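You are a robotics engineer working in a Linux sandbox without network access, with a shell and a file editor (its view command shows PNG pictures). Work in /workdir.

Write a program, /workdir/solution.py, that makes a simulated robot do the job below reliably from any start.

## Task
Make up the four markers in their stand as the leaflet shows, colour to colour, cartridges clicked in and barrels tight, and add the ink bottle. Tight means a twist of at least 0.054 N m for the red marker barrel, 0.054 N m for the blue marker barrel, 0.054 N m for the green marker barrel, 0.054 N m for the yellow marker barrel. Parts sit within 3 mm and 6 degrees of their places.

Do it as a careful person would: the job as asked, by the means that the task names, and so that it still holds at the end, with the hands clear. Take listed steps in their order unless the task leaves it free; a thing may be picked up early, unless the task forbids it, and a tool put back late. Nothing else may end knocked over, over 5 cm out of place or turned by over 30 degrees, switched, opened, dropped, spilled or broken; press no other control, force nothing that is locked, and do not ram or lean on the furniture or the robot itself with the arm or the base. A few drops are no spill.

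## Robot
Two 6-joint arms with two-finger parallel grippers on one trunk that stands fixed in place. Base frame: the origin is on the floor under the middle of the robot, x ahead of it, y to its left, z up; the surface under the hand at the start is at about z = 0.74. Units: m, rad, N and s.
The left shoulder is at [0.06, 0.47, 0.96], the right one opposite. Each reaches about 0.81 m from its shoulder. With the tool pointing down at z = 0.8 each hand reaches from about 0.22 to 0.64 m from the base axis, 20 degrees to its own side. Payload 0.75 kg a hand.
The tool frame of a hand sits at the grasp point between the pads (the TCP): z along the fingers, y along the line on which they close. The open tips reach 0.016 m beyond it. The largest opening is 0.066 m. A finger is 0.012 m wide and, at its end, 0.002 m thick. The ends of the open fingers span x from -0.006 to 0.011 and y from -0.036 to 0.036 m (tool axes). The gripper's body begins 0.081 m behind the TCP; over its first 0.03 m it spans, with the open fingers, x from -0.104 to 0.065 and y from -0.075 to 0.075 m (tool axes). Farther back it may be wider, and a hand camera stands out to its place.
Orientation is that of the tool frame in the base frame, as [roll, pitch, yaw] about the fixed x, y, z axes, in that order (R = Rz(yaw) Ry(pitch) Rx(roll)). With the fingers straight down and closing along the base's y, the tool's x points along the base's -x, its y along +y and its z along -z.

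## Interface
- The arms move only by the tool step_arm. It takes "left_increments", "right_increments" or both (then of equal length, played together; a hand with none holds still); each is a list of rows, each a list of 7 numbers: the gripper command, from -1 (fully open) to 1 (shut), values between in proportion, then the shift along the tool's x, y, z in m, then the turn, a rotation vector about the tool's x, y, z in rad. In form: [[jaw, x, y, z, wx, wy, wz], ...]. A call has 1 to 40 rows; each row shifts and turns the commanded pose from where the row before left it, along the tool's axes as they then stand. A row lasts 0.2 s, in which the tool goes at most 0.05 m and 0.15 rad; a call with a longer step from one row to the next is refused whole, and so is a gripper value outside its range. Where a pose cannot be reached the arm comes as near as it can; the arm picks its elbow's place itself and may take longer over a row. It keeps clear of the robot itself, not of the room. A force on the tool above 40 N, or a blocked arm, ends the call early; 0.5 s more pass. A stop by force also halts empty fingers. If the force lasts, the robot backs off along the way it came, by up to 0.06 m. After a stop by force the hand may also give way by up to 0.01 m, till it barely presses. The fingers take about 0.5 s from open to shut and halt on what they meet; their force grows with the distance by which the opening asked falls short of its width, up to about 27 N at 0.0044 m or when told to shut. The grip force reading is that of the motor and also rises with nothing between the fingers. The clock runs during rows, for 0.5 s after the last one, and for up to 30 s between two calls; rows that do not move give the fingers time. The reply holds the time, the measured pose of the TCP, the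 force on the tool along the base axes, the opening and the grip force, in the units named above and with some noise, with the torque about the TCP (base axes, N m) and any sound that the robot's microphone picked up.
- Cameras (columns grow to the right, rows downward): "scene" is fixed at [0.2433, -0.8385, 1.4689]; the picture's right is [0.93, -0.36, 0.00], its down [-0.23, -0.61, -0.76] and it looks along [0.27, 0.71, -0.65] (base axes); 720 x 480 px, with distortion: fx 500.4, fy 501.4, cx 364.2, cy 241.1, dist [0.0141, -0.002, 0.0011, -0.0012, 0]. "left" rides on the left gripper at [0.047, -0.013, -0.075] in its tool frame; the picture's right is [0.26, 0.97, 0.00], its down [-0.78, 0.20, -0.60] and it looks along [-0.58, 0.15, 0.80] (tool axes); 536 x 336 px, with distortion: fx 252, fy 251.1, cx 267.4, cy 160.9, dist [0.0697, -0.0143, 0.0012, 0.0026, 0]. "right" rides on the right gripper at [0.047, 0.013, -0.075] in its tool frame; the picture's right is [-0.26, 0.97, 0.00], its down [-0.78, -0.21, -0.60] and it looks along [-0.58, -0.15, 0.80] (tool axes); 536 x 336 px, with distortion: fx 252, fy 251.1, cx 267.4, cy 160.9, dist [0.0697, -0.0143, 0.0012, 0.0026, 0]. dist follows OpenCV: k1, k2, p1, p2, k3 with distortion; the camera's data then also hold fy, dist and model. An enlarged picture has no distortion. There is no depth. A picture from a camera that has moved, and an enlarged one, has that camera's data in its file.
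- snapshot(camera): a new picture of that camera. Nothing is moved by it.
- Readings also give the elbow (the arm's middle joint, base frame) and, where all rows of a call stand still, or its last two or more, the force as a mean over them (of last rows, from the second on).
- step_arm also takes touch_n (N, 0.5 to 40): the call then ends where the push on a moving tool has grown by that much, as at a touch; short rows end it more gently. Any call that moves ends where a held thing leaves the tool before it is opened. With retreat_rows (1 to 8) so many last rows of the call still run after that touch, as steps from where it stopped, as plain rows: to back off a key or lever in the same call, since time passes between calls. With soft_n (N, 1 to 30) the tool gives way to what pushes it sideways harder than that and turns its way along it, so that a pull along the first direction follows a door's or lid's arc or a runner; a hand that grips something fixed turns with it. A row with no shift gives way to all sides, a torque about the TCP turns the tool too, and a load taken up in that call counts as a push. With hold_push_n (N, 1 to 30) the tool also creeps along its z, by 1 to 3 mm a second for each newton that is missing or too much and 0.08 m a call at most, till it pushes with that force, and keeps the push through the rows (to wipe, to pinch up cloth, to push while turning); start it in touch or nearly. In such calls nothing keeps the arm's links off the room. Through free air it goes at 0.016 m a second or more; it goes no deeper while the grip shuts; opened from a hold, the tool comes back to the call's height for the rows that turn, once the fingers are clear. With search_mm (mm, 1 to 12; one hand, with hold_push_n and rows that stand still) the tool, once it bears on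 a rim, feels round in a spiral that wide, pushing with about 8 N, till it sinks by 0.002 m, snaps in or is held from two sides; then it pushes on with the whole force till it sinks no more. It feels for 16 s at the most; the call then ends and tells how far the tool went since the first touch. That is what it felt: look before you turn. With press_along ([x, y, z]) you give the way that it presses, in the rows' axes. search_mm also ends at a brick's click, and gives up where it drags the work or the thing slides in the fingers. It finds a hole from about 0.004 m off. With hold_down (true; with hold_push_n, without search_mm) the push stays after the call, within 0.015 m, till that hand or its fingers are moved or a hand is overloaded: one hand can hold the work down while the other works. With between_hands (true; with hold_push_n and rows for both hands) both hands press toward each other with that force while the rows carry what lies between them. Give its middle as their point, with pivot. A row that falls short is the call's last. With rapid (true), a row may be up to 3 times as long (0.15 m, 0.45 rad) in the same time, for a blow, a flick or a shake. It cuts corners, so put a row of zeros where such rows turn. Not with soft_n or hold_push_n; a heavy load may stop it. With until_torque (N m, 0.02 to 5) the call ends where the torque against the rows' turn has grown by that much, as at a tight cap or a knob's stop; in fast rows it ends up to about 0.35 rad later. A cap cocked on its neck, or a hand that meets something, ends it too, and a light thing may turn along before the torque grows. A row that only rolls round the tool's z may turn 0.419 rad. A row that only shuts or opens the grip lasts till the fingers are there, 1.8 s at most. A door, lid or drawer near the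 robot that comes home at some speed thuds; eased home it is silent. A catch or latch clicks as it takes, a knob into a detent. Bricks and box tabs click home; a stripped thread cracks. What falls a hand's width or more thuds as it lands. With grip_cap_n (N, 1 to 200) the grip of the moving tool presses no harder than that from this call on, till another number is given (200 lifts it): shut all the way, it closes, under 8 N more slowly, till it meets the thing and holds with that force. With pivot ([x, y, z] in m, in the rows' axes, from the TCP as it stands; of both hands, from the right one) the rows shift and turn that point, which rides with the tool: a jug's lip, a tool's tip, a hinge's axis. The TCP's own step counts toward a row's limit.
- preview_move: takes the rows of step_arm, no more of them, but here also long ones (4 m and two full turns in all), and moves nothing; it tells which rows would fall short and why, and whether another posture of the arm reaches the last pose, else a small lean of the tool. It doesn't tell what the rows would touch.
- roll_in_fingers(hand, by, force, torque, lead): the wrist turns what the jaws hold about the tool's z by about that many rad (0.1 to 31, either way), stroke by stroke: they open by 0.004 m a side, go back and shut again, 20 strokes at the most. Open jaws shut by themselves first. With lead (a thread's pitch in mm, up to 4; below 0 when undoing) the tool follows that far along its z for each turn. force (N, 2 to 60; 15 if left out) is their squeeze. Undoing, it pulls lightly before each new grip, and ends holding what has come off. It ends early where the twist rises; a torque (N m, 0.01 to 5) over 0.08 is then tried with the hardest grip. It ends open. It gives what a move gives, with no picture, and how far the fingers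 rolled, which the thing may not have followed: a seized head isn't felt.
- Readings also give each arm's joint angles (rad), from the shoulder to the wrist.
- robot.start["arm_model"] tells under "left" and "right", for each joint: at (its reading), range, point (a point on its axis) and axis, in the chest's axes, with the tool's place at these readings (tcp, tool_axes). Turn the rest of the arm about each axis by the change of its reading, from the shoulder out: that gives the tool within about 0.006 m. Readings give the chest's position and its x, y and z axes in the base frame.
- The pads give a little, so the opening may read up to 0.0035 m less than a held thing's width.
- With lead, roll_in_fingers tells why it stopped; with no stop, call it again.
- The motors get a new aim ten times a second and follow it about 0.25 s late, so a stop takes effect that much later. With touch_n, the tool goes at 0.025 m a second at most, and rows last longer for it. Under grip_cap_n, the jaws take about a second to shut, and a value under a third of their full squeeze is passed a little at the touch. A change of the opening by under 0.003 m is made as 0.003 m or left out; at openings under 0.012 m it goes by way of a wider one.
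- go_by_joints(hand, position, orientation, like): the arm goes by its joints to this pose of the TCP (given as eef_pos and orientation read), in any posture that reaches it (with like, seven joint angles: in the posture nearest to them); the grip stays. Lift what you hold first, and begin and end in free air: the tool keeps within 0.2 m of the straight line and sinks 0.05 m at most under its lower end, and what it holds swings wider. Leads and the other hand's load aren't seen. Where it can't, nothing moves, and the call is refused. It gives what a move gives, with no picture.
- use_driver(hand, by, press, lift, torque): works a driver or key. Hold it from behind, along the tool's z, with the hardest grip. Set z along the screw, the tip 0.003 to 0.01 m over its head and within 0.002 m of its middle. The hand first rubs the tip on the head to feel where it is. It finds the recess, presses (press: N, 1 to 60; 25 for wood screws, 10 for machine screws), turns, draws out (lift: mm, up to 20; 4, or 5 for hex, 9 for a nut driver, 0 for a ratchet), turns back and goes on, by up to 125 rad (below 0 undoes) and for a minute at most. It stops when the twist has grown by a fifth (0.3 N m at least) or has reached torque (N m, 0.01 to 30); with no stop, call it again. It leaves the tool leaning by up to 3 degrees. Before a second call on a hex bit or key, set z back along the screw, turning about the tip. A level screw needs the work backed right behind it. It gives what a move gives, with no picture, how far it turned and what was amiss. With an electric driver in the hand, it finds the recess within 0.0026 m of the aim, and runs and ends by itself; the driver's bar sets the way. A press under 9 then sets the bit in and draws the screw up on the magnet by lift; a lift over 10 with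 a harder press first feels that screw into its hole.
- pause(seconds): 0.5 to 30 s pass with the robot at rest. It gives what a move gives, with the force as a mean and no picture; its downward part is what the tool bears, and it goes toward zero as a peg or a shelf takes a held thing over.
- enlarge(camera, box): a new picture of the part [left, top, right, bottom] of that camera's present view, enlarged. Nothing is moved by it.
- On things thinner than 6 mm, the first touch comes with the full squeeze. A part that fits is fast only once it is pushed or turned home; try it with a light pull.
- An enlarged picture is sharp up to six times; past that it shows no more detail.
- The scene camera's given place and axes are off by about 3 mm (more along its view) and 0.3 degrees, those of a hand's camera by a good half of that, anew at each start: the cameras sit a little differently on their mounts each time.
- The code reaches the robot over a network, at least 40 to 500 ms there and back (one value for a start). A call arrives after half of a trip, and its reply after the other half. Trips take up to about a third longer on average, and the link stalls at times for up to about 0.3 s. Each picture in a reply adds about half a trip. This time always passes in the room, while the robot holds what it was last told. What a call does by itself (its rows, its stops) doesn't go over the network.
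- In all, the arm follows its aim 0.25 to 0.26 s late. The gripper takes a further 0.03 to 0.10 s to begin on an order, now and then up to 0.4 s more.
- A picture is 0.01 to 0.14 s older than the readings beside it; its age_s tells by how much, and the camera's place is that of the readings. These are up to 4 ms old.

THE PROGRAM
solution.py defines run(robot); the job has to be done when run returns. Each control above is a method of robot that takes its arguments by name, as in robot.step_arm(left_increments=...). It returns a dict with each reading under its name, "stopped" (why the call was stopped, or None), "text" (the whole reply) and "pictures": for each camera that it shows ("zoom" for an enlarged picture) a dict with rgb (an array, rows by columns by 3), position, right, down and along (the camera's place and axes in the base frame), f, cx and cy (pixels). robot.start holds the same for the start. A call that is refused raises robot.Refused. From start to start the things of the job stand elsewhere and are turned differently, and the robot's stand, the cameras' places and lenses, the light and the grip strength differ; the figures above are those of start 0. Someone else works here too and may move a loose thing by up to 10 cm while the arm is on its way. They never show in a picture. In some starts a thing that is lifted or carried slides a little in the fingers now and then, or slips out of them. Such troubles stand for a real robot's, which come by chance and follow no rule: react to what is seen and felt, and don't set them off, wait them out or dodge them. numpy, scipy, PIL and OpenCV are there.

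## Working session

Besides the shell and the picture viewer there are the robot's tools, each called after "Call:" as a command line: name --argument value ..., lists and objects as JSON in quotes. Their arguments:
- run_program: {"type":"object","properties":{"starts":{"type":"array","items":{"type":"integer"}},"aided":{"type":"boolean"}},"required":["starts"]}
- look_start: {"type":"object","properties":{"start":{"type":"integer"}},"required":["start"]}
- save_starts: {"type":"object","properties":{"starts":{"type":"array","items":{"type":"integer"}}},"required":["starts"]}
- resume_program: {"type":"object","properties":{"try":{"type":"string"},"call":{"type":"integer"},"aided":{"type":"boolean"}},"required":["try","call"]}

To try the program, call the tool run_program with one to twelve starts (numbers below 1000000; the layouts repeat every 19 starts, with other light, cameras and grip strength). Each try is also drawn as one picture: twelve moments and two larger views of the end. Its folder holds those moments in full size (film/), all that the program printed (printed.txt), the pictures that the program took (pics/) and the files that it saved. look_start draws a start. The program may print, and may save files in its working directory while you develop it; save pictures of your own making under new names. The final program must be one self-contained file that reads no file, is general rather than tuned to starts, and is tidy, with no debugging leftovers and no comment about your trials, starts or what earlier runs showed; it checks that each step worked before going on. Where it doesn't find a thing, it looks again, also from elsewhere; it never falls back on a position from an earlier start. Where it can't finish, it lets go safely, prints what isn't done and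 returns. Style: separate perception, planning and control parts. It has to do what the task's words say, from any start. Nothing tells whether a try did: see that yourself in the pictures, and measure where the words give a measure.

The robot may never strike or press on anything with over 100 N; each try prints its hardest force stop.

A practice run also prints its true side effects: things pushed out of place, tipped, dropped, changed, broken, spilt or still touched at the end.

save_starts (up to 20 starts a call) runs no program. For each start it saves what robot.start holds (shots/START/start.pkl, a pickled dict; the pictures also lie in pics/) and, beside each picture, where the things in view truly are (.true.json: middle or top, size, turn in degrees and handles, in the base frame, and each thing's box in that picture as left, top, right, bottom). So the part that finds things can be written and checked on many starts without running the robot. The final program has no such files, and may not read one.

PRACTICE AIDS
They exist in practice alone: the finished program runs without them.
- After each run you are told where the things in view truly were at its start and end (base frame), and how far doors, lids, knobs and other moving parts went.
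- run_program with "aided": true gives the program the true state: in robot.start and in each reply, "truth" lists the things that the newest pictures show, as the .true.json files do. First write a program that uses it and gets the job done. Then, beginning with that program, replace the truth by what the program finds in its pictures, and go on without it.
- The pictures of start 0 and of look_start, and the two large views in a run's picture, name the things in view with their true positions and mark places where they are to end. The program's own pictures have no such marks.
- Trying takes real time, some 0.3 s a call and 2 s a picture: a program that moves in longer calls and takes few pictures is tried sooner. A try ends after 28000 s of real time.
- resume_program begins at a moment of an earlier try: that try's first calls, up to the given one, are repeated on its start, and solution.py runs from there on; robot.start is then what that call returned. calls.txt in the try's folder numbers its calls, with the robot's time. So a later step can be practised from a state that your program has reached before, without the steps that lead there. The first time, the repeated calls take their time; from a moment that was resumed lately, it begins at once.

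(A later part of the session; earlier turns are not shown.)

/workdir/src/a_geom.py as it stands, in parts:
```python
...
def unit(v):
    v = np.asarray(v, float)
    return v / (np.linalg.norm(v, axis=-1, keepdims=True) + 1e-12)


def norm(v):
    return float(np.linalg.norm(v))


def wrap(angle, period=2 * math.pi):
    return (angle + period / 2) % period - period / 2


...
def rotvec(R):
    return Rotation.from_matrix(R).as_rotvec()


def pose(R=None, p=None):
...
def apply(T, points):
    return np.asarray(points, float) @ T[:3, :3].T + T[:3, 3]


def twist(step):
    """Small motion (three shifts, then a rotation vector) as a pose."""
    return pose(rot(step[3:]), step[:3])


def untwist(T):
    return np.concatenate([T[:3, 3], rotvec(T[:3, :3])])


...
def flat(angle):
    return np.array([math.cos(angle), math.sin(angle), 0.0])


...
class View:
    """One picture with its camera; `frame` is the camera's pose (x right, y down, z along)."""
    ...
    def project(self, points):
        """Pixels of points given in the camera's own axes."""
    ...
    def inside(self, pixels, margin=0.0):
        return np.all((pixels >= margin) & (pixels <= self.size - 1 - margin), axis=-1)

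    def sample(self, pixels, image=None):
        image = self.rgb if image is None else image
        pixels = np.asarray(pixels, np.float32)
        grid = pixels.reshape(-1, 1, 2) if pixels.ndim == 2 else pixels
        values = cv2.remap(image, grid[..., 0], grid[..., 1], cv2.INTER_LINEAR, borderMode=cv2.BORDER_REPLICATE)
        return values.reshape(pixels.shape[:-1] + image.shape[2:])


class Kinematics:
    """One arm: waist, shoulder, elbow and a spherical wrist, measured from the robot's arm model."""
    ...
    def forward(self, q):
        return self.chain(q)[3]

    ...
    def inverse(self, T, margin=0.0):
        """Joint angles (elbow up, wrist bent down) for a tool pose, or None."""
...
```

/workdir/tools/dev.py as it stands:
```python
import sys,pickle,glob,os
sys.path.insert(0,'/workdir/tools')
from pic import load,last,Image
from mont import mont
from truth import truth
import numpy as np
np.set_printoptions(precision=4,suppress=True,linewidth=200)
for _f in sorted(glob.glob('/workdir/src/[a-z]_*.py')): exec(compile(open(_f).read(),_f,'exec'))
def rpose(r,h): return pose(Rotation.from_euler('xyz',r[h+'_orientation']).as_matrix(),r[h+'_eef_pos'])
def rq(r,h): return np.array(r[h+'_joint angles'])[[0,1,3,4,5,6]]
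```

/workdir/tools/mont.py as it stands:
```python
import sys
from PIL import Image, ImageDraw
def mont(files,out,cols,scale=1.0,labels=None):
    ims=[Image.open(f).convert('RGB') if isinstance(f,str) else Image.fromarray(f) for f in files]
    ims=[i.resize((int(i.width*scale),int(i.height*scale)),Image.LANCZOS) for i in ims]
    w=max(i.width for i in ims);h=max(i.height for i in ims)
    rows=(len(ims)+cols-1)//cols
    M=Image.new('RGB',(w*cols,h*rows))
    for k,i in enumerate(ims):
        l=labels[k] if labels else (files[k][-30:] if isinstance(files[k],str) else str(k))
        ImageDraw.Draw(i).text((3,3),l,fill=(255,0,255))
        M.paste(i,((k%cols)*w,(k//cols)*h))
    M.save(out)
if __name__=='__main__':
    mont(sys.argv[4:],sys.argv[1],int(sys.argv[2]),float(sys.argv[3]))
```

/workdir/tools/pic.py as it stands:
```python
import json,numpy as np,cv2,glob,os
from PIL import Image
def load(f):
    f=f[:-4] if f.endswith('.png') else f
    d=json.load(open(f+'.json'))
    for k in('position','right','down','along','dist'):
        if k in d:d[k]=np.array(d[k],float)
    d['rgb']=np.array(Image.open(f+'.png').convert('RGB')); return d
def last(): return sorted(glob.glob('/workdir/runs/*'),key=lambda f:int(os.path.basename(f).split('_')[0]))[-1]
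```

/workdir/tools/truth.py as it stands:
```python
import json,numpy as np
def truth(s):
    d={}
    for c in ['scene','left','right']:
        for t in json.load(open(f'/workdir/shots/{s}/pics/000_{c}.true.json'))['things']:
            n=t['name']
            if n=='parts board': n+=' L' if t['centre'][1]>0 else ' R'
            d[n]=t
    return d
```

```bash
cd /workdir; cat > src/b_edges.py <<'E'

# ======================================================================
# Perception: colours and the fitting of outlines to pictures
# ======================================================================

COLOURS = ("red", "blue", "green", "yellow")
# hue (degrees in the log-chroma plane), hue tolerance, saturation from .. to
HUES = {"red": (0, 28, 0.30, 0.55), "blue": (130, 30, 0.33, 0.48), "green": (214, 32, 0.20, 0.40),
        "yellow": (277, 17, 0.48, 0.72), "wood": (305, 24, 0.14, 0.26), "mat": (137, 32, 0.07, 0.13)}


def ramp(x, low, high):
    return np.clip((x - low) / (high - low), 0, 1)


def chroma(rgb):
    logs = np.log(rgb + 8.0)
    return logs[..., 0] - logs[..., 1], logs[..., 2] - logs[..., 1]


def likeness(rgb, name, white):
    """How well (0 to 1) picture colours match a named material; `white` is the table's colour."""
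    light = (rgb / white).max(-1)
    if name == "dark":
        return 1 - ramp(light, 0.30, 0.48)
    a, b = chroma(rgb)
    a0, b0 = chroma(white)
    a, b = a - a0, b - b0
    saturation = np.hypot(a, b)
    if name == "white":
        return (1 - ramp(saturation, 0.13, 0.26)) * ramp(light, 0.25, 0.40)
    hue, tolerance, low, high = HUES[name]
    off = np.abs(wrap(np.degrees(np.arctan2(b, a)) - hue, 360))
    score = (1 - ramp(off, 0.7 * tolerance, 1.3 * tolerance)) * ramp(saturation, low, high) * ramp(light, 0.07, 0.14)
    if name == "mat":
        score = score * (1 - ramp(saturation, 0.36, 0.48))
    if name == "wood":
        score = score * (1 - ramp(saturation, 0.75, 0.95))
    return score


def white_of(view):
    """Colour of the table top: the commonest bright, nearly grey colour that isn't the mats' blue."""
    rgb = cv2.blur(view.rgb, (5, 5))[::3, ::3].reshape(-1, 3)
    a, b = chroma(rgb)
    grey = (np.hypot(a, b) < 0.25) & (b - a < 0.17) & (rgb.max(1) < 252) & (rgb.mean(1) > 70)
    if grey.sum() < 50:
        return np.full(3, 240.0)
    rgb = rgb[grey]
    light = rgb.mean(1)
    return np.median(rgb[light >= np.percentile(light, 65)], axis=0)


class Outline:
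    """Points on a thing's edges: direction of the edge, the way to its inner side, and that side's material."""

    def __init__(self):
        self.parts = []

    def add(self, points, tangents, inward, material, weight=1.0, tag=""):
        points = np.asarray(points, float).reshape(-1, 3)
        if len(points):
            count = len(points)
            self.parts.append((points, np.broadcast_to(tangents, points.shape), np.broadcast_to(inward, points.shape),
                               np.full(count, material, object), np.full(count, weight), np.full(count, tag, object)))

    def add_line(self, a, b, inward, material, spacing, weight=1.0, tag=""):
        a, b = np.asarray(a, float), np.asarray(b, float)
        count = max(2, int(round(norm(b - a) / spacing)))
        along = (np.arange(count)[:, None] + 0.5) / count
        self.add(a + along * (b - a), unit(b - a), inward, material, weight, tag)

    def arrays(self):
        if not self.parts:
            return [np.zeros((0, 3))] * 3 + [np.zeros(0, object), np.zeros(0), np.zeros(0, object)]
        return [np.concatenate(column) for column in zip(*self.parts)]


def find_edges(view, pixels, normals, materials, reach):
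    """Offset along each outward normal to the likeliest edge with that material inside, and its quality."""
    step, gap = 0.5, 5
    offsets = np.arange(-reach - 5, reach + 5.01, step)
    line = pixels[:, None] + offsets[None, :, None] * normals[:, None]
    side = np.column_stack([-normals[:, 1], normals[:, 0]])[:, None]
    profile = sum(view.sample(line + k * side) for k in (-1.0, 0.0, 1.0)) / 3
    slope = np.linalg.norm(ndimage.gaussian_filter1d(profile, 1.8, axis=1, order=1), axis=-1) / step
    smooth = ndimage.gaussian_filter1d(profile, 1.0, axis=1)
    inner, outer = np.roll(smooth, gap, axis=1), np.roll(smooth, -gap, axis=1)
    contrast = np.linalg.norm(inner - outer, axis=-1) / (0.5 * np.linalg.norm(inner + outer, axis=-1) + 30)
    match = np.zeros(slope.shape)
    for name in set(materials):
        rows = materials == name
        if name == "shade":
            match[rows] = ramp(outer[rows].sum(-1) / (inner[rows].sum(-1) + 20), 1.1, 1.6)
        else:
            match[rows] = likeness(inner[rows], name, view.white) * (1 - 0.9 * likeness(outer[rows], name, view.white))
    peak = (slope >= np.roll(slope, 1, axis=1)) & (slope > np.roll(slope, -1, axis=1)) & (np.abs(offsets) <= reach)
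    quality = peak * match * ramp(contrast, 0.04, 0.22)
    if view.hidden is not None:
        quality = quality * (view.sample(line, view.hidden) < 0.5)
    best = np.argmax(quality * np.exp(-0.5 * (offsets / reach) ** 2) * slope ** 0.3, axis=1)
    best = np.clip(best, 1, len(offsets) - 2)
    rows = np.arange(len(pixels))
    before, at, after = slope[rows, best - 1], slope[rows, best], slope[rows, best + 1]
    fraction = np.clip(0.5 * (before - after) / np.minimum(before - 2 * at + after, -1e-6), -0.5, 0.5)
    return offsets[best] + step * fraction, quality[rows, best]


class Fit:
    """A fitted pose, with the share of its outline that was found and the pose's covariance."""

    def __init__(self, T, support, count, rms, covariance):
        self.T, self.support, self.count, self.rms, self.covariance = T, support, count, rms, covariance


def measure_outline(view, shape, T, reach):
    """Match a shape, posed in the view's outer frame, against the picture's edges."""
    C = inv(view.frame) @ T
    points, tangents, inward, materials, weights, tags = shape(inv(C)[:3, 3]).arrays()
    seen = apply(C, points)
    pixels = view.project(seen)
    keep = view.inside(pixels, 3) & (seen[:, 2] > 0.015)
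    if view.hidden is not None and len(points):
        keep &= view.sample(pixels, view.hidden) < 0.5
    if keep.sum() < 4:
        return None
    points, pixels, seen = points[keep], pixels[keep], seen[keep]
    along = unit(view.project(seen + 1e-4 * tangents[keep] @ C[:3, :3].T) - pixels)
    normals = np.column_stack([-along[:, 1], along[:, 0]])
    inner = view.project(seen + 1e-4 * inward[keep] @ C[:3, :3].T) - pixels
    normals *= -np.sign(np.sum(normals * inner, 1, keepdims=True) + 1e-12)
    offsets, quality = find_edges(view, pixels, normals, materials[keep], reach)
    return {"points": points, "pixels": pixels, "normals": normals, "offsets": offsets, "quality": quality,
            "weights": weights[keep], "tags": tags[keep]}


def fit_outline(views, shape, T, spread, reaches=(12, 6, 3, 2), prior=None):
    """Refine a pose so that the shape's outline lies on the pictures' edges.

    `shape(eye)` gives the outline seen from `eye`; `spread` is the prior's deviation along and about the shape's axes.
    """
    prior = T if prior is None else prior
    information = np.diag(1 / np.square(spread))
    result = Fit(T, 0.0, 0, 9.0, np.diag(np.square(spread)))
    for reach in reaches:
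        found = [(v, m) for v in views for m in [measure_outline(v, shape, T, reach)] if m is not None]
        if not found:
            break

        def distances(X):
            return np.concatenate([np.sum((v.pixels(apply(X, m["points"])) - m["pixels"]) * m["normals"], 1)
                                   for v, m in found])

        offsets, quality, weights = (np.concatenate([m[key] for _, m in found])
                                     for key in ("offsets", "quality", "weights"))
        J = np.column_stack([distances(T @ twist(1e-5 * axis)) / 1e-5 for axis in np.eye(6)])
        step = np.zeros(6)
        from_prior = untwist(inv(prior) @ T)
        for scale in np.geomspace(reach, max(0.2 * reach, 0.6), 6):
            residual = offsets - J @ step
            w = weights * quality / (1 + (residual / scale) ** 2) ** 2 / max(scale, 1.0) ** 2
            H = J.T @ (J * w[:, None]) + information
            step = np.linalg.solve(H, J.T @ (w * offsets) - information @ from_prior)
        T = T @ twist(step)
        residual = offsets - J @ step
        good = (quality > 0.2) & (np.abs(residual) < 1.5)
        rms = math.sqrt(np.mean(residual[good] ** 2)) if good.any() else 9.0
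        result = Fit(T, float(np.sum(weights * good) / np.sum(weights)), int(good.sum()), rms, np.linalg.inv(H))
    return result

E
cat > src/c_shapes.py <<'E'

# ======================================================================
# Perception: the shapes of the things
# ======================================================================

STAND_HALF = (0.138, 0.045)
STAND_HEIGHT = 0.040
SOCKET_X = dict(zip(COLOURS, (-0.104, -0.052, 0.0, 0.052)))
SOCKET_APOTHEM = 0.0086
RECESS_X, RECESS_RADIUS = 0.106, 0.0188
LABEL_Y, LABEL_HALF = -0.030, (0.016, 0.008)


def stand_outline(eye, filled=()):
    """The stand, origin in the middle of its top, x from the red socket to the bottle's recess."""
    outline = Outline()
    for colour, x in SOCKET_X.items():
        centre = np.array([x, LABEL_Y, 0.0002])
        for sign in (-1, 1):
            middle = centre + sign * EY * LABEL_HALF[1]
            outline.add_line(middle - EX * 0.013, middle + EX * 0.013, -sign * EY, colour, 0.002, tag=f"label y{sign}")
            middle = centre + sign * EX * LABEL_HALF[0]
            outline.add_line(middle - EY * 0.005, middle + EY * 0.005, -sign * EX, colour, 0.001, tag=f"label x{sign}")
        if colour not in filled:
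            for k in range(6):
                out = flat(math.pi / 6 + k * math.pi / 3)
                middle, half = np.array([x, 0, -0.0004]) + out * SOCKET_APOTHEM, np.cross(EZ, out) * 0.0035
                outline.add_line(middle - half, middle + half, -out, "shade", 0.002, 0.3, tag=f"socket{k}")
    if "bottle" not in filled:
        out = np.array([flat(a) for a in np.linspace(0, 2 * math.pi, 30, endpoint=False)])
        outline.add([RECESS_X, 0, -0.0004] + out * RECESS_RADIUS, np.cross(EZ, out), -out, "shade", 0.3, tag="recess")
    for axis, other, half, length in ((EX, EY, *STAND_HALF), (EY, EX, *STAND_HALF[::-1])):
        for sign in (-1, 1):
            out, run = sign * axis, other * (length - 0.006)
            if eye @ out < half:
                middle = out * (half - 0.0005) - EZ * 0.0003
                outline.add_line(middle - run, middle + run, -out, "wood", 0.004, tag=f"rim{out[:2]}")
            elif eye @ out > half + 0.15 * eye[2]:
                middle = out * half - EZ * 0.036
                outline.add_line(middle - run, middle + run, EZ, "wood", 0.006, 0.3, tag=f"foot{out[:2]}")
    return outline

E
cat >> tools/dev.py <<'E'
def draw(view,shape,T,reach=3,scale=1):
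    im=cv2.resize(view.rgb.astype(np.uint8),None,fx=scale,fy=scale,interpolation=cv2.INTER_CUBIC)
    m=measure_outline(view,shape,T,reach)
    if m is None: return im
    for p,n,o,q in zip(m['pixels'],m['normals'],m['offsets'],m['quality']):
        c=(0,255,0) if q>.2 and abs(o)<1 else (255,255,0) if q>.2 else (255,0,255)
        x=(p+.5)*scale-.5; cv2.circle(im,(int(round(x[0]*8)),int(round(x[1]*8))),6,c,-1,shift=3)
    return im
def groups(view,shape,T,reach=3,acc=None):
    m=measure_outline(view,shape,T,reach)
    mm=1000*np.linalg.norm(apply(inv(view.frame)@T,m['points']),axis=1)/view.focal[0]
    out={}
    for t in sorted(set(m['tags'])):
        k=(m['tags']==t)&(m['quality']>.2)
        if k.sum()>1:
            out[t]=round(float(np.median(m['offsets'][k]*mm[k])),2)
            if acc is not None: acc.setdefault(t,[]).append(out[t])
    return out
E
python3 - <<'E'
exec(open('/workdir/tools/dev.py').read())
P='/workdir/runs/004_start9/pics/'
S=pose(rot(EZ*np.radians(-28)),[.456,-.075,.78])
ims=[]
W={c:white_of(View(load(P+'000_'+c))) for c in('scene','left','right')};print(W)
for f,c in [('002_zoom','scene'),('003_zoom','scene'),('004_zoom','scene'),('000_right','right'),('012_right','right'),('013_zoom','right'),('015_right','right'),('018_right','right'),('022_right','right'),('025_right','right'),('026_zoom','right')]:
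    v=View(load(P+f));v.white=W[c]
    r=fit_outline([v],stand_outline,S,[.01]*3+[.06]*3,(40,30,20,12,6,3,2))
    print(f,round(r.support,2),r.count,round(r.rms,2),(untwist(inv(S)@r.T)*[1000,1000,1000,57.3,57.3,57.3]).round(1),(np.sqrt(np.diag(r.covariance))*[1000,1000,1000,57.3,57.3,57.3]).round(2))
    print('    ',groups(v,stand_outline,r.T))
    ims.append(draw(v,stand_outline,r.T))
mont([ims[i] for i in (0,2,3,4,5,9)],'/workdir/v/a.png',3,.9)
E
```

```text
{'scene': array([225.52, 217.04, 209.16], dtype=float32), 'left': array([220.04, 214.  , 201.76], dtype=float32), 'right': array([203.12, 197.4 , 193.12], dtype=float32)}
002_zoom 0.78 337 0.62 [ 7.2  3.1 -4.4 -0.1 -0.3 -0.1] [2.01 2.24 2.26 0.22 0.24 0.24]
     {'foot[0. 1.]': -1.45, 'label x-1': -0.07, 'label x1': -0.08, 'label y-1': -0.02, 'label y1': 0.09, 'recess': -0.17, 'rim[-0. -1.]': 0.7, 'rim[1. 0.]': 0.04, 'socket0': -0.47, 'socket1': -0.52, 'socket2': -0.23, 'socket3': 0.47, 'socket4': 0.32, 'socket5': -0.07}
003_zoom 0.74 191 0.7 [ 7.2  3.5 -4.4 -0.3 -0.2 -0.4] [2.14 2.25 2.3  0.16 0.21 0.19]
     {'label x-1': -0.0, 'label x1': -0.01, 'label y-1': -0.26, 'label y1': 0.09, 'recess': -0.39, 'rim[-0. -1.]': 0.22, 'rim[1. 0.]': 0.01, 'socket0': -0.21, 'socket1': -0.49, 'socket2': -0.26, 'socket3': 0.57, 'socket4': 0.36, 'socket5': -0.11}
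004_zoom 0.71 122 0.37 [ 9.5  0.5 -7.6 -0.8 -0.8  0.5] [1.43 1.63 1.7  0.35 0.23 0.22]
     {'label x-1': -0.01, 'label x1': 0.01, 'label y-1': 0.0, 'label y1': 0.01, 'rim[-0. -1.]': 0.73, 'socket0': -0.16, 'socket1': -0.69, 'socket2': -0.67, 'socket3': 0.08, 'socket4': 0.41, 'socket5': 0.27}
000_right 0.95 436 0.37 [13.5 -1.6  1.2 -2.9 -3.6  1.7] [0.28 0.27 0.67 0.43 0.27 0.13]
     {'foot[-0. -1.]': 0.6, 'label x-1': -0.6, 'label x1': -0.27, 'label y-1': -0.22, 'label y1': -0.09, 'recess': -0.54, 'rim[-1. -0.]': 0.63, 'rim[0. 1.]': 0.02, 'rim[1. 0.]': 0.04, 'socket0': -0.27, 'socket1': -0.68, 'socket2': -0.59, 'socket3': -0.09, 'socket4': 0.34, 'socket5': 0.56}
012_right 0.9 246 0.52 [ 9.4 -3.  -3.4 -2.  -3.7  1.7] [0.23 0.13 0.59 0.65 0.25 0.13]
     {'label x-1': -0.17, 'label x1': -0.19, 'label y-1': -0.09, 'label y1': 0.14, 'recess': -0.25, 'rim[-0. -1.]': 1.48, 'rim[0. 1.]': 0.03, 'rim[1. 0.]': 0.0, 'socket0': -0.5, 'socket1': -0.73, 'socket2': -0.25, 'socket3': 0.05, 'socket4': 0.92, 'socket5': 0.28}
013_zoom 0.75 166 0.5 [ 9.3 -2.7 -2.9 -2.8 -3.5  1.8] [0.17 0.07 0.41 0.55 0.35 0.09]
     {'label x-1': -0.04, 'label x1': -0.05, 'label y-1': 0.01, 'label y1': 0.04, 'recess': -0.02, 'rim[-0. -1.]': 1.45, 'rim[0. 1.]': 0.02, 'socket0': -0.35, 'socket1': -0.73, 'socket2': -0.26, 'socket3': 0.22, 'socket4': 1.15, 'socket5': 0.61}
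015_right 0.78 218 0.46 [ 5.9 -1.6 -3.1 -2.3 -3.6  2.1] [0.18 0.1  0.33 0.41 0.15 0.1 ]
     {'label x-1': -0.04, 'label x1': -0.03, 'label y-1': -0.11, 'label y1': 0.09, 'recess': -0.4, 'rim[-0. -1.]': 1.25, 'rim[0. 1.]': -0.04, 'rim[1. 0.]': 0.03, 'socket0': -0.44, 'socket1': -0.71, 'socket2': -0.43, 'socket3': 0.2, 'socket4': 0.84, 'socket5': 0.31}
018_right 0.89 265 0.57 [ 5.3 -0.8 -2.6 -2.1 -3.5  2.2] [0.11 0.11 0.33 0.43 0.17 0.09]
     {'label x-1': -0.14, 'label x1': -0.08, 'label y-1': -0.13, 'label y1': 0.06, 'recess': -0.26, 'rim[-0. -1.]': 1.04, 'rim[0. 1.]': -0.03, 'rim[1. 0.]': 0.02, 'socket0': -0.37, 'socket1': -0.7, 'socket2': -0.46, 'socket3': 0.51, 'socket4': 0.94, 'socket5': 0.32}
022_right 0.87 237 0.45 [ 4.6  4.2  0.9 -2.  -4.   2.4] [0.47 0.13 0.46 0.38 0.16 0.13]
     {'label x-1': -0.1, 'label x1': -0.05, 'label y-1': -0.03, 'label y1': 0.18, 'recess': -0.39, 'rim[-0. -1.]': 1.76, 'rim[0. 1.]': 0.03, 'rim[1. 0.]': -0.04, 'socket0': -0.39, 'socket1': -0.63, 'socket2': -0.25, 'socket3': 0.43, 'socket4': 0.68, 'socket5': 0.05}
025_right 0.88 316 0.49 [  4.8 -11.1 -11.5  -3.5  -2.7   1.2] [0.12 0.1  0.33 0.56 0.2  0.08]
     {'label x-1': -0.24, 'label x1': -0.19, 'label y-1': -0.07, 'label y1': -0.02, 'recess': -0.13, 'rim[-0. -1.]': 1.47, 'rim[0. 1.]': 0.0, 'rim[1. 0.]': 0.05, 'socket0': -0.36, 'socket1': -0.35, 'socket2': 0.14, 'socket3': 0.86, 'socket4': 1.27, 'socket5': 0.51}
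026_zoom 0.84 201 0.48 [ 5.6 -8.3 -9.2 -4.  -2.8  1.3] [0.08 0.06 0.21 0.55 0.3  0.06]
     {'label x-1': -0.05, 'label x1': -0.03, 'label y-1': -0.02, 'label y1': -0.01, 'rim[-0. -1.]': 0.59, 'rim[0. 1.]': -0.0, 'socket0': -0.13, 'socket1': -0.51, 'socket2': -0.18, 'socket3': 0.9, 'socket4': 1.12, 'socket5': 0.72}
```

View /workdir/v/a.png

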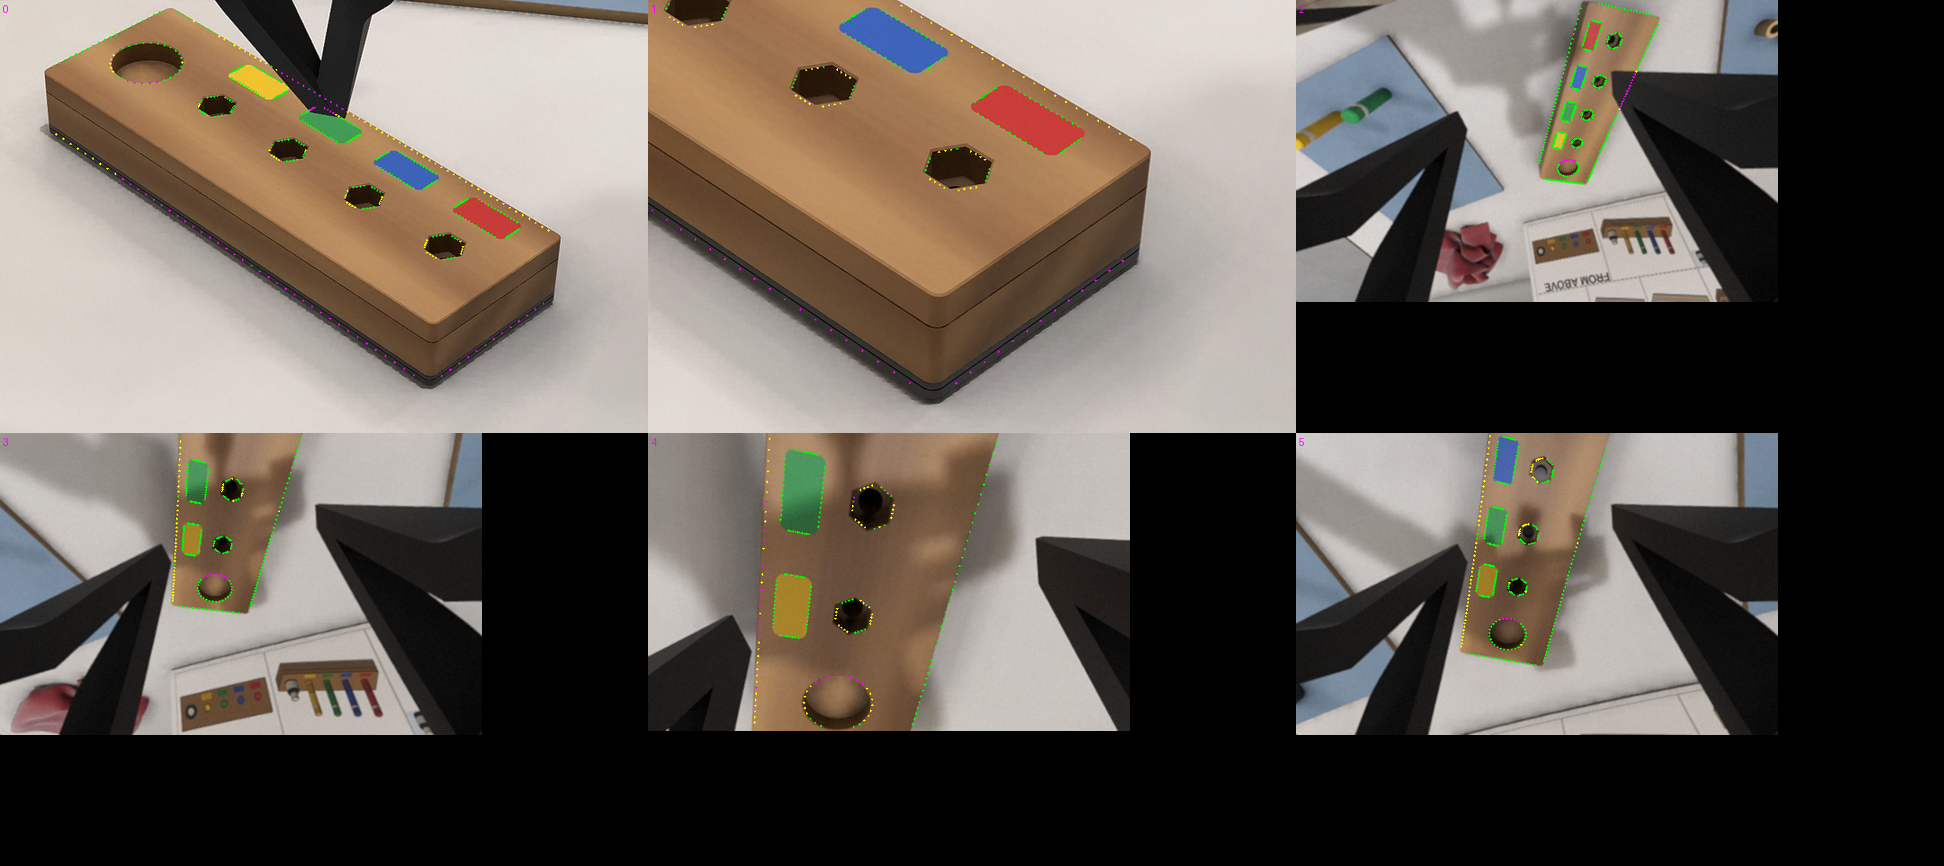

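```bash
cd /workdir; sed -i 's/LABEL_Y, LABEL_HALF = -0.030/LABEL_Y, LABEL_HALF = -0.029/; s/EZ \* 0.036/EZ * 0.0345/' src/c_shapes.py
cat > exp/base1.py <<'E'
import pickle
np.set_printoptions(precision=4,suppress=True,linewidth=200)
DOWN=np.diag([-1.,1,-1])
def tool(az,tilt=0.,spin=0.):
    """tool z leaning by tilt toward heading az; spin 0: camera on the side it leans away from"""
    return rot(EZ*az)@rot(-EY*tilt)@DOWN@rot(EZ*spin)
class Bot:
    def __init__(s,robot):
        s.robot=robot; s.r=robot.start; s.log=[]; s.cmd={}; s.jaw={'left':-1,'right':-1}
        st0=robot.start if 'arm_model' in robot.start else pickle.load(open('/workdir/shots/9/start.pkl','rb'))
        s.K={h:Kinematics(st0['arm_model'][h],np.array([0,0,.96])) for h in s.jaw}
        for h in s.jaw:
            s.cmd[h]=s.pose(h)
        s.truth={}; s.note(robot.start,'start')
    def note(s,r,tag):
        if 'time_s' in r: s.r=r
        for t in (r.get('truth') or []): s.truth[t['name']]=t
        s.log.append((tag,dict(r),dict(s.cmd)))
        return r
    def pose(s,h): return pose(Rotation.from_euler('xyz',s.r[h+'_orientation']).as_matrix(),s.r[h+'_eef_pos'])
    def send(s,h,path,still=1,jaw=None,tag='move',**k):
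        if jaw is not None: s.jaw[h]=jaw
        rows=[]
        for T in path:
            rows.append([float(s.jaw[h])]+[float(x) for x in untwist(inv(s.cmd[h])@T)]); s.cmd[h]=T
        rows+=[[s.jaw[h],0,0,0,0,0,0]]*still
        for i in range(0,len(rows),40): r=s.note(s.robot.step_arm(**{h+'_increments':rows[i:i+40]},**k),tag)
        if r['stopped']: print('STOP',r['stopped'])
        for key in r:
            if 'reach' in key: print(key,r[key])
        return r
    def line(s,h,T,speed=.03,w=.14,n=None,**k):
        A=s.cmd[h]; rv=rotvec(A[:3,:3].T@T[:3,:3]); d=T[:3,3]-A[:3,3]
        n=n or max(1,int(np.ceil(max(norm(d)/speed,norm(rv)/w))))
        return s.send(h,[pose(A[:3,:3]@rot(rv*i/n),A[:3,3]+d*i/n) for i in range(1,n+1)],**k)
    def joint(s,h,T,**k):
        K=s.K[h];q0=K.inverse(s.cmd[h]);q1=K.inverse(T)
        n=1
        while True:
            P=[K.forward(q0+(q1-q0)*i/n) for i in range(n+1)]
            d=np.array([untwist(inv(a)@b) for a,b in zip(P,P[1:])])
            if np.linalg.norm(d[:,:3],axis=1).max()<.035 and np.linalg.norm(d[:,3:],axis=1).max()<.14 and np.abs(q1-q0).max()/n<.2: break
            n+=1
        return s.send(h,P[1:],**k)
    def show(s,h,tag=''):
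        r=s.r; print(tag,r['time_s'],np.array(r[h+'_eef_pos']),'d',np.round(1000*(s.pose(h)[:3,3]-s.cmd[h][:3,3]),1),'F',r[h+'_force'],r[h+'_ft_torque'],'w',r[h+'_gripper_width'],r[h+'_gripper_force'],r['stopped'] or '',[ (k,v) for k,v in r.items() if not k.startswith(('left','right','chest')) and k not in('time_s','text','stopped','truth','pictures')] or '')
    def snap(s,c,tag='snap'): return s.note(s.robot.snapshot(camera=c),tag)['pictures'][c]
    def zoom(s,c,box,tag='zoom'): return s.note(s.robot.enlarge(camera=c,box=[int(b) for b in box]),tag)['pictures']['zoom']
    def save(s): pickle.dump(s.log,open('log.pkl','wb'))
E
cat > exp/e2.py <<'E'
def run(robot):
    b=Bot(robot); rng=np.random.default_rng(1)
    t=b.truth['marker stand']; S=pose(rot(EZ*np.radians(t['yaw'])),t['centre'][:2]+[.78])
    h='right' if S[1,3]<0 else 'left'; o='left' if h=='right' else 'right'
    K=b.K[h]
    b.joint(o,pose(DOWN,[.3,.5*(1 if o=='left' else -1),1.05]))
    n=0
    while n<50:
        az=rng.uniform(-np.pi,np.pi); tilt=rng.uniform(0,.8); 
        R=tool(az,tilt,rng.uniform(-np.pi,np.pi))
        look=apply(S,[rng.uniform(-.06,.03),0,0]); 
        cam=R@np.array([.047,0,-.075]); d=R@unit([-.35,0,.93])
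        p=look-d*rng.uniform(.16,.25)-cam
        q=K.inverse(pose(R,p),.15)
        if q is None or q[2]<.6 or q[4]<.3 or abs(q[3])>1.6: continue
        low=min((p+R@np.array([x,y,z]))[2] for x in(-.104,.065) for y in(-.075,.075) for z in(-.081,-.15))
        if p[2]<.86 or low<.88 or (p+R@[-.104,0,-.1])[0]>.62: continue
        q0=K.inverse(b.cmd[h])
        if min(K.forward(q0+(q-q0)*a)[2,3] for a in np.linspace(0,1,9))<.855: continue
        n+=1
        b.joint(h,pose(R,p),still=3); b.snap(h)
        if n in(10,20):
            T0=b.cmd[h]
            for ax in range(3):
                for dd in [1,2,3,4,5,3,1,-1,-3,-5,-3,0]:
                    b.line(h,pose(T0[:3,:3],T0[:3,3]+np.eye(3)[ax]*dd*.001),still=2,tag='small'); b.snap(h,'snapsmall')
    b.save()
E
cat > tools/b.sh <<'E'
#!/bin/bash
cd /workdir; cat src/[a-z]_*.py "$@" > solution.py
E
chmod +x tools/b.sh; tools/b.sh exp/base1.py exp/e2.py
```

```text
(no output)
```

Call:
run_program --starts '[7,14]' --aided true

```text
start 7: the program ran to its end; ended at 303 s after 245 calls; force stops 0; side effects: none; picture: runs/005_start7/film.png
truly, at the start (base frame, m): marker stand middle [0.471, -0.164, 0.76], turned 93.0 degrees; red nib unit middle [0.358, 0.22, 0.756], turned -113.0 degrees; blue nib unit middle [0.432, 0.058, 0.756], turned 22.0 degrees; green nib unit middle [0.354, 0.087, 0.756], turned 150.0 degrees; yellow nib unit middle [0.364, 0.166, 0.756], turned 176.0 degrees; ink bottle middle [0.542, -0.466, 0.779], turned -109.0 degrees; red ink cartridge middle [0.564, 0.122, 0.779], turned -86.0 degrees; red marker barrel middle [0.479, -0.53, 0.789], turned -98.0 degrees; blue ink cartridge middle [0.556, 0.238, 0.779], turned -86.0 degrees; blue marker barrel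 middle [0.492, -0.441, 0.789], turned -98.0 degrees; green ink cartridge middle [0.569, 0.064, 0.779], turned -86.0 degrees; green marker barrel middle [0.408, -0.428, 0.789], turned -98.0 degrees; yellow ink cartridge middle [0.56, 0.18, 0.779], turned -86.0 degrees; yellow marker barrel middle [0.395, -0.517, 0.789], turned -98.0 degrees; parts board middle [0.507, 0.149, 0.753], turned -86.0 degrees; parts board middle [0.497, -0.512, 0.752], turned -98.0 degrees
truly, at the end (base frame, m): marker stand middle [0.471, -0.164, 0.76], turned 93.0 degrees; red nib unit middle [0.358, 0.22, 0.756], turned -113.0 degrees; blue nib unit middle [0.432, 0.058, 0.756], turned 22.0 degrees; green nib unit middle [0.354, 0.087, 0.756], turned 150.0 degrees; yellow nib unit middle [0.364, 0.166, 0.756], turned 176.0 degrees; ink bottle middle [0.542, -0.466, 0.779], turned -109.0 degrees; red ink cartridge middle [0.564, 0.122, 0.779], turned -86.0 degrees; red marker barrel middle [0.479, -0.53, 0.789], turned -98.0 degrees; blue ink cartridge middle [0.556, 0.238, 0.779], turned -86.0 degrees; blue marker barrel middle [0.492, -0.441, 0.789], turned -98.0 degrees; green ink cartridge middle [0.569, 0.064, 0.779], turned -86.0 degrees; green marker barrel middle [0.408, -0.428, 0.789], turned -98.0 degrees; yellow ink cartridge middle [0.56, 0.18, 0.779], turned -86.0 degrees; yellow marker barrel middle [0.395, -0.517, 0.789], turned -98.0 degrees; parts board middle [0.497, -0.512, 0.752], turned -98.0 degrees; marker set leaflet middle [0.827, -0.146, 0.873], turned -83.0 degrees

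start 14: the program ran to its end; ended at 285 s after 245 calls; force stops 0; side effects: none; picture: runs/005_start14/film.png
truly, at the start (base frame, m): marker stand middle [0.453, 0.041, 0.76], turned -16.0 degrees; red nib unit middle [0.358, 0.374, 0.756], turned -39.0 degrees; blue nib unit middle [0.321, 0.383, 0.756], turned 95.0 degrees; green nib unit middle [0.264, 0.354, 0.756], turned -171.0 degrees; yellow nib unit middle [0.297, 0.304, 0.756], turned 53.0 degrees; ink bottle middle [0.297, -0.4, 0.779], turned 144.0 degrees; red ink cartridge middle [0.464, 0.318, 0.779], turned -82.0 degrees; red marker barrel middle [0.403, -0.34, 0.789], turned -90.0 degrees; blue ink cartridge middle [0.449, 0.433, 0.779], turned -82.0 degrees; blue marker barrel middle [0.403, -0.25, 0.789], turned -90.0 degrees; green ink cartridge middle [0.472, 0.26, 0.779], turned -82.0 degrees; green marker barrel middle [0.318, -0.249, 0.789], turned -90.0 degrees; yellow ink cartridge middle [0.457, 0.375, 0.779], turned -82.0 degrees; yellow marker barrel middle [0.318, -0.339, 0.789], turned -90.0 degrees; parts board middle [0.406, 0.341, 0.753], turned -82.0 degrees; parts board middle [0.418, -0.32, 0.752], turned -90.0 degrees
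truly, at the end (base frame, m): marker stand middle [0.453, 0.041, 0.76], turned -16.0 degrees; red nib unit middle [0.358, 0.374, 0.756], turned -39.0 degrees; blue nib unit middle [0.321, 0.383, 0.756], turned 95.0 degrees; green nib unit middle [0.264, 0.354, 0.756], turned -171.0 degrees; yellow nib unit middle [0.297, 0.304, 0.756], turned 53.0 degrees; ink bottle middle [0.297, -0.4, 0.779], turned 144.0 degrees; red marker barrel middle [0.403, -0.34, 0.789], turned -90.0 degrees; blue marker barrel middle [0.403, -0.25, 0.789], turned -90.0 degrees; green marker barrel middle [0.318, -0.249, 0.789], turned -90.0 degrees; yellow marker barrel middle [0.318, -0.339, 0.789], turned -90.0 degrees; parts board middle [0.406, 0.341, 0.753], turned -82.0 degrees; parts board middle [0.418, -0.32, 0.752], turned -90.0 degrees; marker set leaflet middle [0.732, 0.019, 0.873], turned -85.0 degrees
```

```bash
cd /workdir; ls runs; df -h . | tail -1; du -sh runs/*
```

```text
002_start9
003_start9
004_start9
005_start14
005_start7
/dev/vda        252G  1.7G   80G   2% /
12M	runs/002_start9
5.0M	runs/003_start9
12M	runs/004_start9
105M	runs/005_start14
101M	runs/005_start7
```

```bash
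cd /workdir; cat > tools/an2.py <<'E'
exec(open('/workdir/tools/dev.py').read())
for run,h in [('005_start7','right'),('005_start14','left')]:
    L=pickle.load(open(f'/workdir/runs/{run}/log.pkl','rb'))
    t=[t for t in L[0][1]['truth'] if t['name']=='marker stand'][0]
    S=pose(rot(EZ*np.radians(t['yaw'])),t['centre'][:2]+[.78])
    W=white_of(View(L[0][1]['pictures'][h]))
    E=np.eye(4);data=[];es=[]
    for tag,r,c in L:
        if 'time_s' in r: rr=r
        if tag.startswith('snap'):
            v=View(r['pictures'][h]);v.white=W;T=rpose(rr,h)
            best=None
            for E0 in ([E,np.eye(4)] if es else [twist(np.r_[0,0,0,a]) for a in np.vstack([np.eye(3),-np.eye(3),np.zeros((1,3))])*.05]):
                S0=T@inv(E0)@inv(T)@S   # true tool = T@E
                f=fit_outline([v],stand_outline,S0,[.01]*3+[.06]*3,(30,20,12,6,3,2))
                if best is None or f.count>best.count:best=f
            f=best
            Ttrue=S@inv(f.T)@T; e=inv(T)@Ttrue
            sd=np.sqrt(np.diag(f.covariance))
            ok=f.support>.6 and f.count>120 and sd[3:].max()<.02
            if ok:
                es.append(untwist(e));E=twist(np.median(es,0))
                data.append(dict(tag=tag,T=T,q=rq(rr,h),cam=inv(f.T)@v.frame,mount=inv(T)@v.frame,cov=f.covariance,cmd=c[h],F=np.r_[rr[h+'_force'],rr[h+'_ft_torque']],true=Ttrue))
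            if tag=='snap' and len(data)<16: print(ok,f.count,round(f.support,2),round(f.rms,2),'tool',(untwist(e)*[1000,1000,1000,57.3,57.3,57.3]).round(1),'world',(untwist(pose(Ttrue[:3,:3]@T[:3,:3].T,Ttrue[:3,3]-T[:3,3]))*[1000,1000,1000,57.3,57.3,57.3]).round(1),rq(rr,h).round(2))
    pickle.dump((S,data,L[0][1]['arm_model']),open(f'/workdir/v/{run}.pkl','wb'));print(len(data))
E
time python3 tools/an2.py
```

```text
True 262 0.94 0.25 tool [ 2.9 -1.7 -7.2  3.4  0.8  1.6] world [ 3.4 -2.8  6.6  2.6 -1.4 -2.4] [ 0.41  0.52  1.53  0.48  0.98 -2.52]
True 284 0.65 0.38 tool [ 1.1  3.7 -5.1 -2.8 -1.4  1.5] world [-2.6  3.4  4.8  3.2 -0.5 -1.2] [ 0.63  0.48  1.57 -0.1   1.05  0.36]
True 288 0.98 0.33 tool [-0.6 -0.3 -3.8  1.8 -3.4  1.1] world [ 0.4 -0.1  3.8  3.5 -1.3 -1.5] [ 0.48  0.46  1.44  0.21  1.17 -1.25]
True 374 0.93 0.3 tool [ 3.4 -0.4 -7.7  3.1  1.8  1.4] world [ 3.  -3.8  6.8  2.4 -2.  -2.3] [ 0.24  0.4   1.6   0.47  1.04 -2.79]
True 359 0.98 0.25 tool [ 4.   2.4 -6.6 -2.2  2.3  1.2] world [-2.3  4.3  6.5  3.3  0.4 -0.9] [ 0.74  0.51  1.35 -0.06  1.2   1.43]
True 262 0.97 0.27 tool [ 4.2 -2.5 -5.1  0.2  2.6  2. ] world [-4.4  4.1  3.7  3.1  0.3 -0.9] [ 0.8   0.28  1.79 -0.38  0.83  2.55]
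True 324 0.98 0.32 tool [ 2.9  3.3 -5.3 -2.5  0.9  1.7] world [-0.8  3.5  5.9  2.7 -0.6 -1.6] [0.59 0.28 1.68 0.09 1.01 1.23]
True 404 0.99 0.29 tool [-0.7 -0.8 -3.9  2.5 -2.5  1.6] world [ 0.4  0.4  4.   3.2 -1.5 -1.6] [ 0.44  0.42  1.62  0.12  1.01 -1.47]
True 332 0.99 0.3 tool [ 5.7 -0.3 -2.1 -0.8  2.4  1.1] world [-1.8  5.5  1.7  2.6 -0.2 -0.9] [ 0.71  0.55  1.26 -0.09  1.3   2.06]
True 332 1.0 0.32 tool [ 3.   2.7 -6.4 -1.4  2.2  2. ] world [ 0.6  1.7  7.4  2.8 -0.4 -1.7] [0.62 0.3  1.71 0.15 0.83 1.87]
122
True 302 0.89 0.35 tool [ 2.2 -5.1 -1.1  0.1 -3.5  9. ] world [-0.7 -5.5  1.1  2.  -3.5 -8.8] [ 0.94  0.64  1.24 -0.08  1.19  1.28]
True 302 0.98 0.34 tool [-1.5 -3.6  0.9 -3.6 -2.   8.1] world [-1.  -3.7 -1.1  2.4 -3.7 -8. ] [ 0.88  0.74  0.96 -0.09  1.4   0.22]
True 396 0.87 0.35 tool [-8.4  0.8 -2.1 -3.8 -0.4  9.2] world [ 0.3 -8.4  1.9  3.4 -3.3 -8.8] [ 1.08  0.42  1.6  -0.45  1.03 -0.24]
True 364 0.83 0.43 tool [-0.2  2.6  2.5 -0.4  3.6  8.4] world [ 2.  -2.2 -2.1  3.  -3.9 -7.7] [ 0.69  0.7   0.94  0.1   1.36 -1.57]
True 356 0.91 0.5 tool [ 1.1 -0.5  6.3  2.6 -2.1  8. ] world [-0.8 -3.  -5.7  0.5 -4.9 -7.1] [0.67 0.87 0.76 0.38 1.5  2.25]
True 401 0.98 0.36 tool [-2.2 -2.4 -1.1 -3.3 -2.5  7.4] world [ 0.1 -3.4  0.4  1.8 -2.6 -7.9] [ 1.    0.74  0.96 -0.18  1.55  0.34]
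True 256 0.95 0.35 tool [ 6.5  0.  -2.2  4.3 -0.5  7.5] world [ 1.6 -6.6  1.4  2.1 -2.8 -7.9] [ 0.97  0.9   0.77 -0.13  1.56  2.82]
True 331 0.82 0.38 tool [-3.1 -0.9  0.5 -3.9  1.2  8.6] world [-0.1 -3.2 -0.5  2.6 -3.6 -8.4] [ 0.85  0.61  1.22 -0.04  1.27 -0.48]
True 298 0.89 0.49 tool [ 8.1 -1.1  1.8  1.  -1.6 10.2] world [-3.9 -7.5 -0.3  2.8 -5.  -8.6] [0.79 0.61 1.42 0.11 0.72 1.63]
True 295 0.99 0.38 tool [ 1.3 -3.2  1.9 -1.8 -3.5  7.9] world [-1.3 -3.3 -1.8  1.8 -3.9 -7.7] [0.84 0.78 0.85 0.03 1.47 0.83]
122
real	0m30.903s
user	0m30.753s
sys	0m0.268s
```

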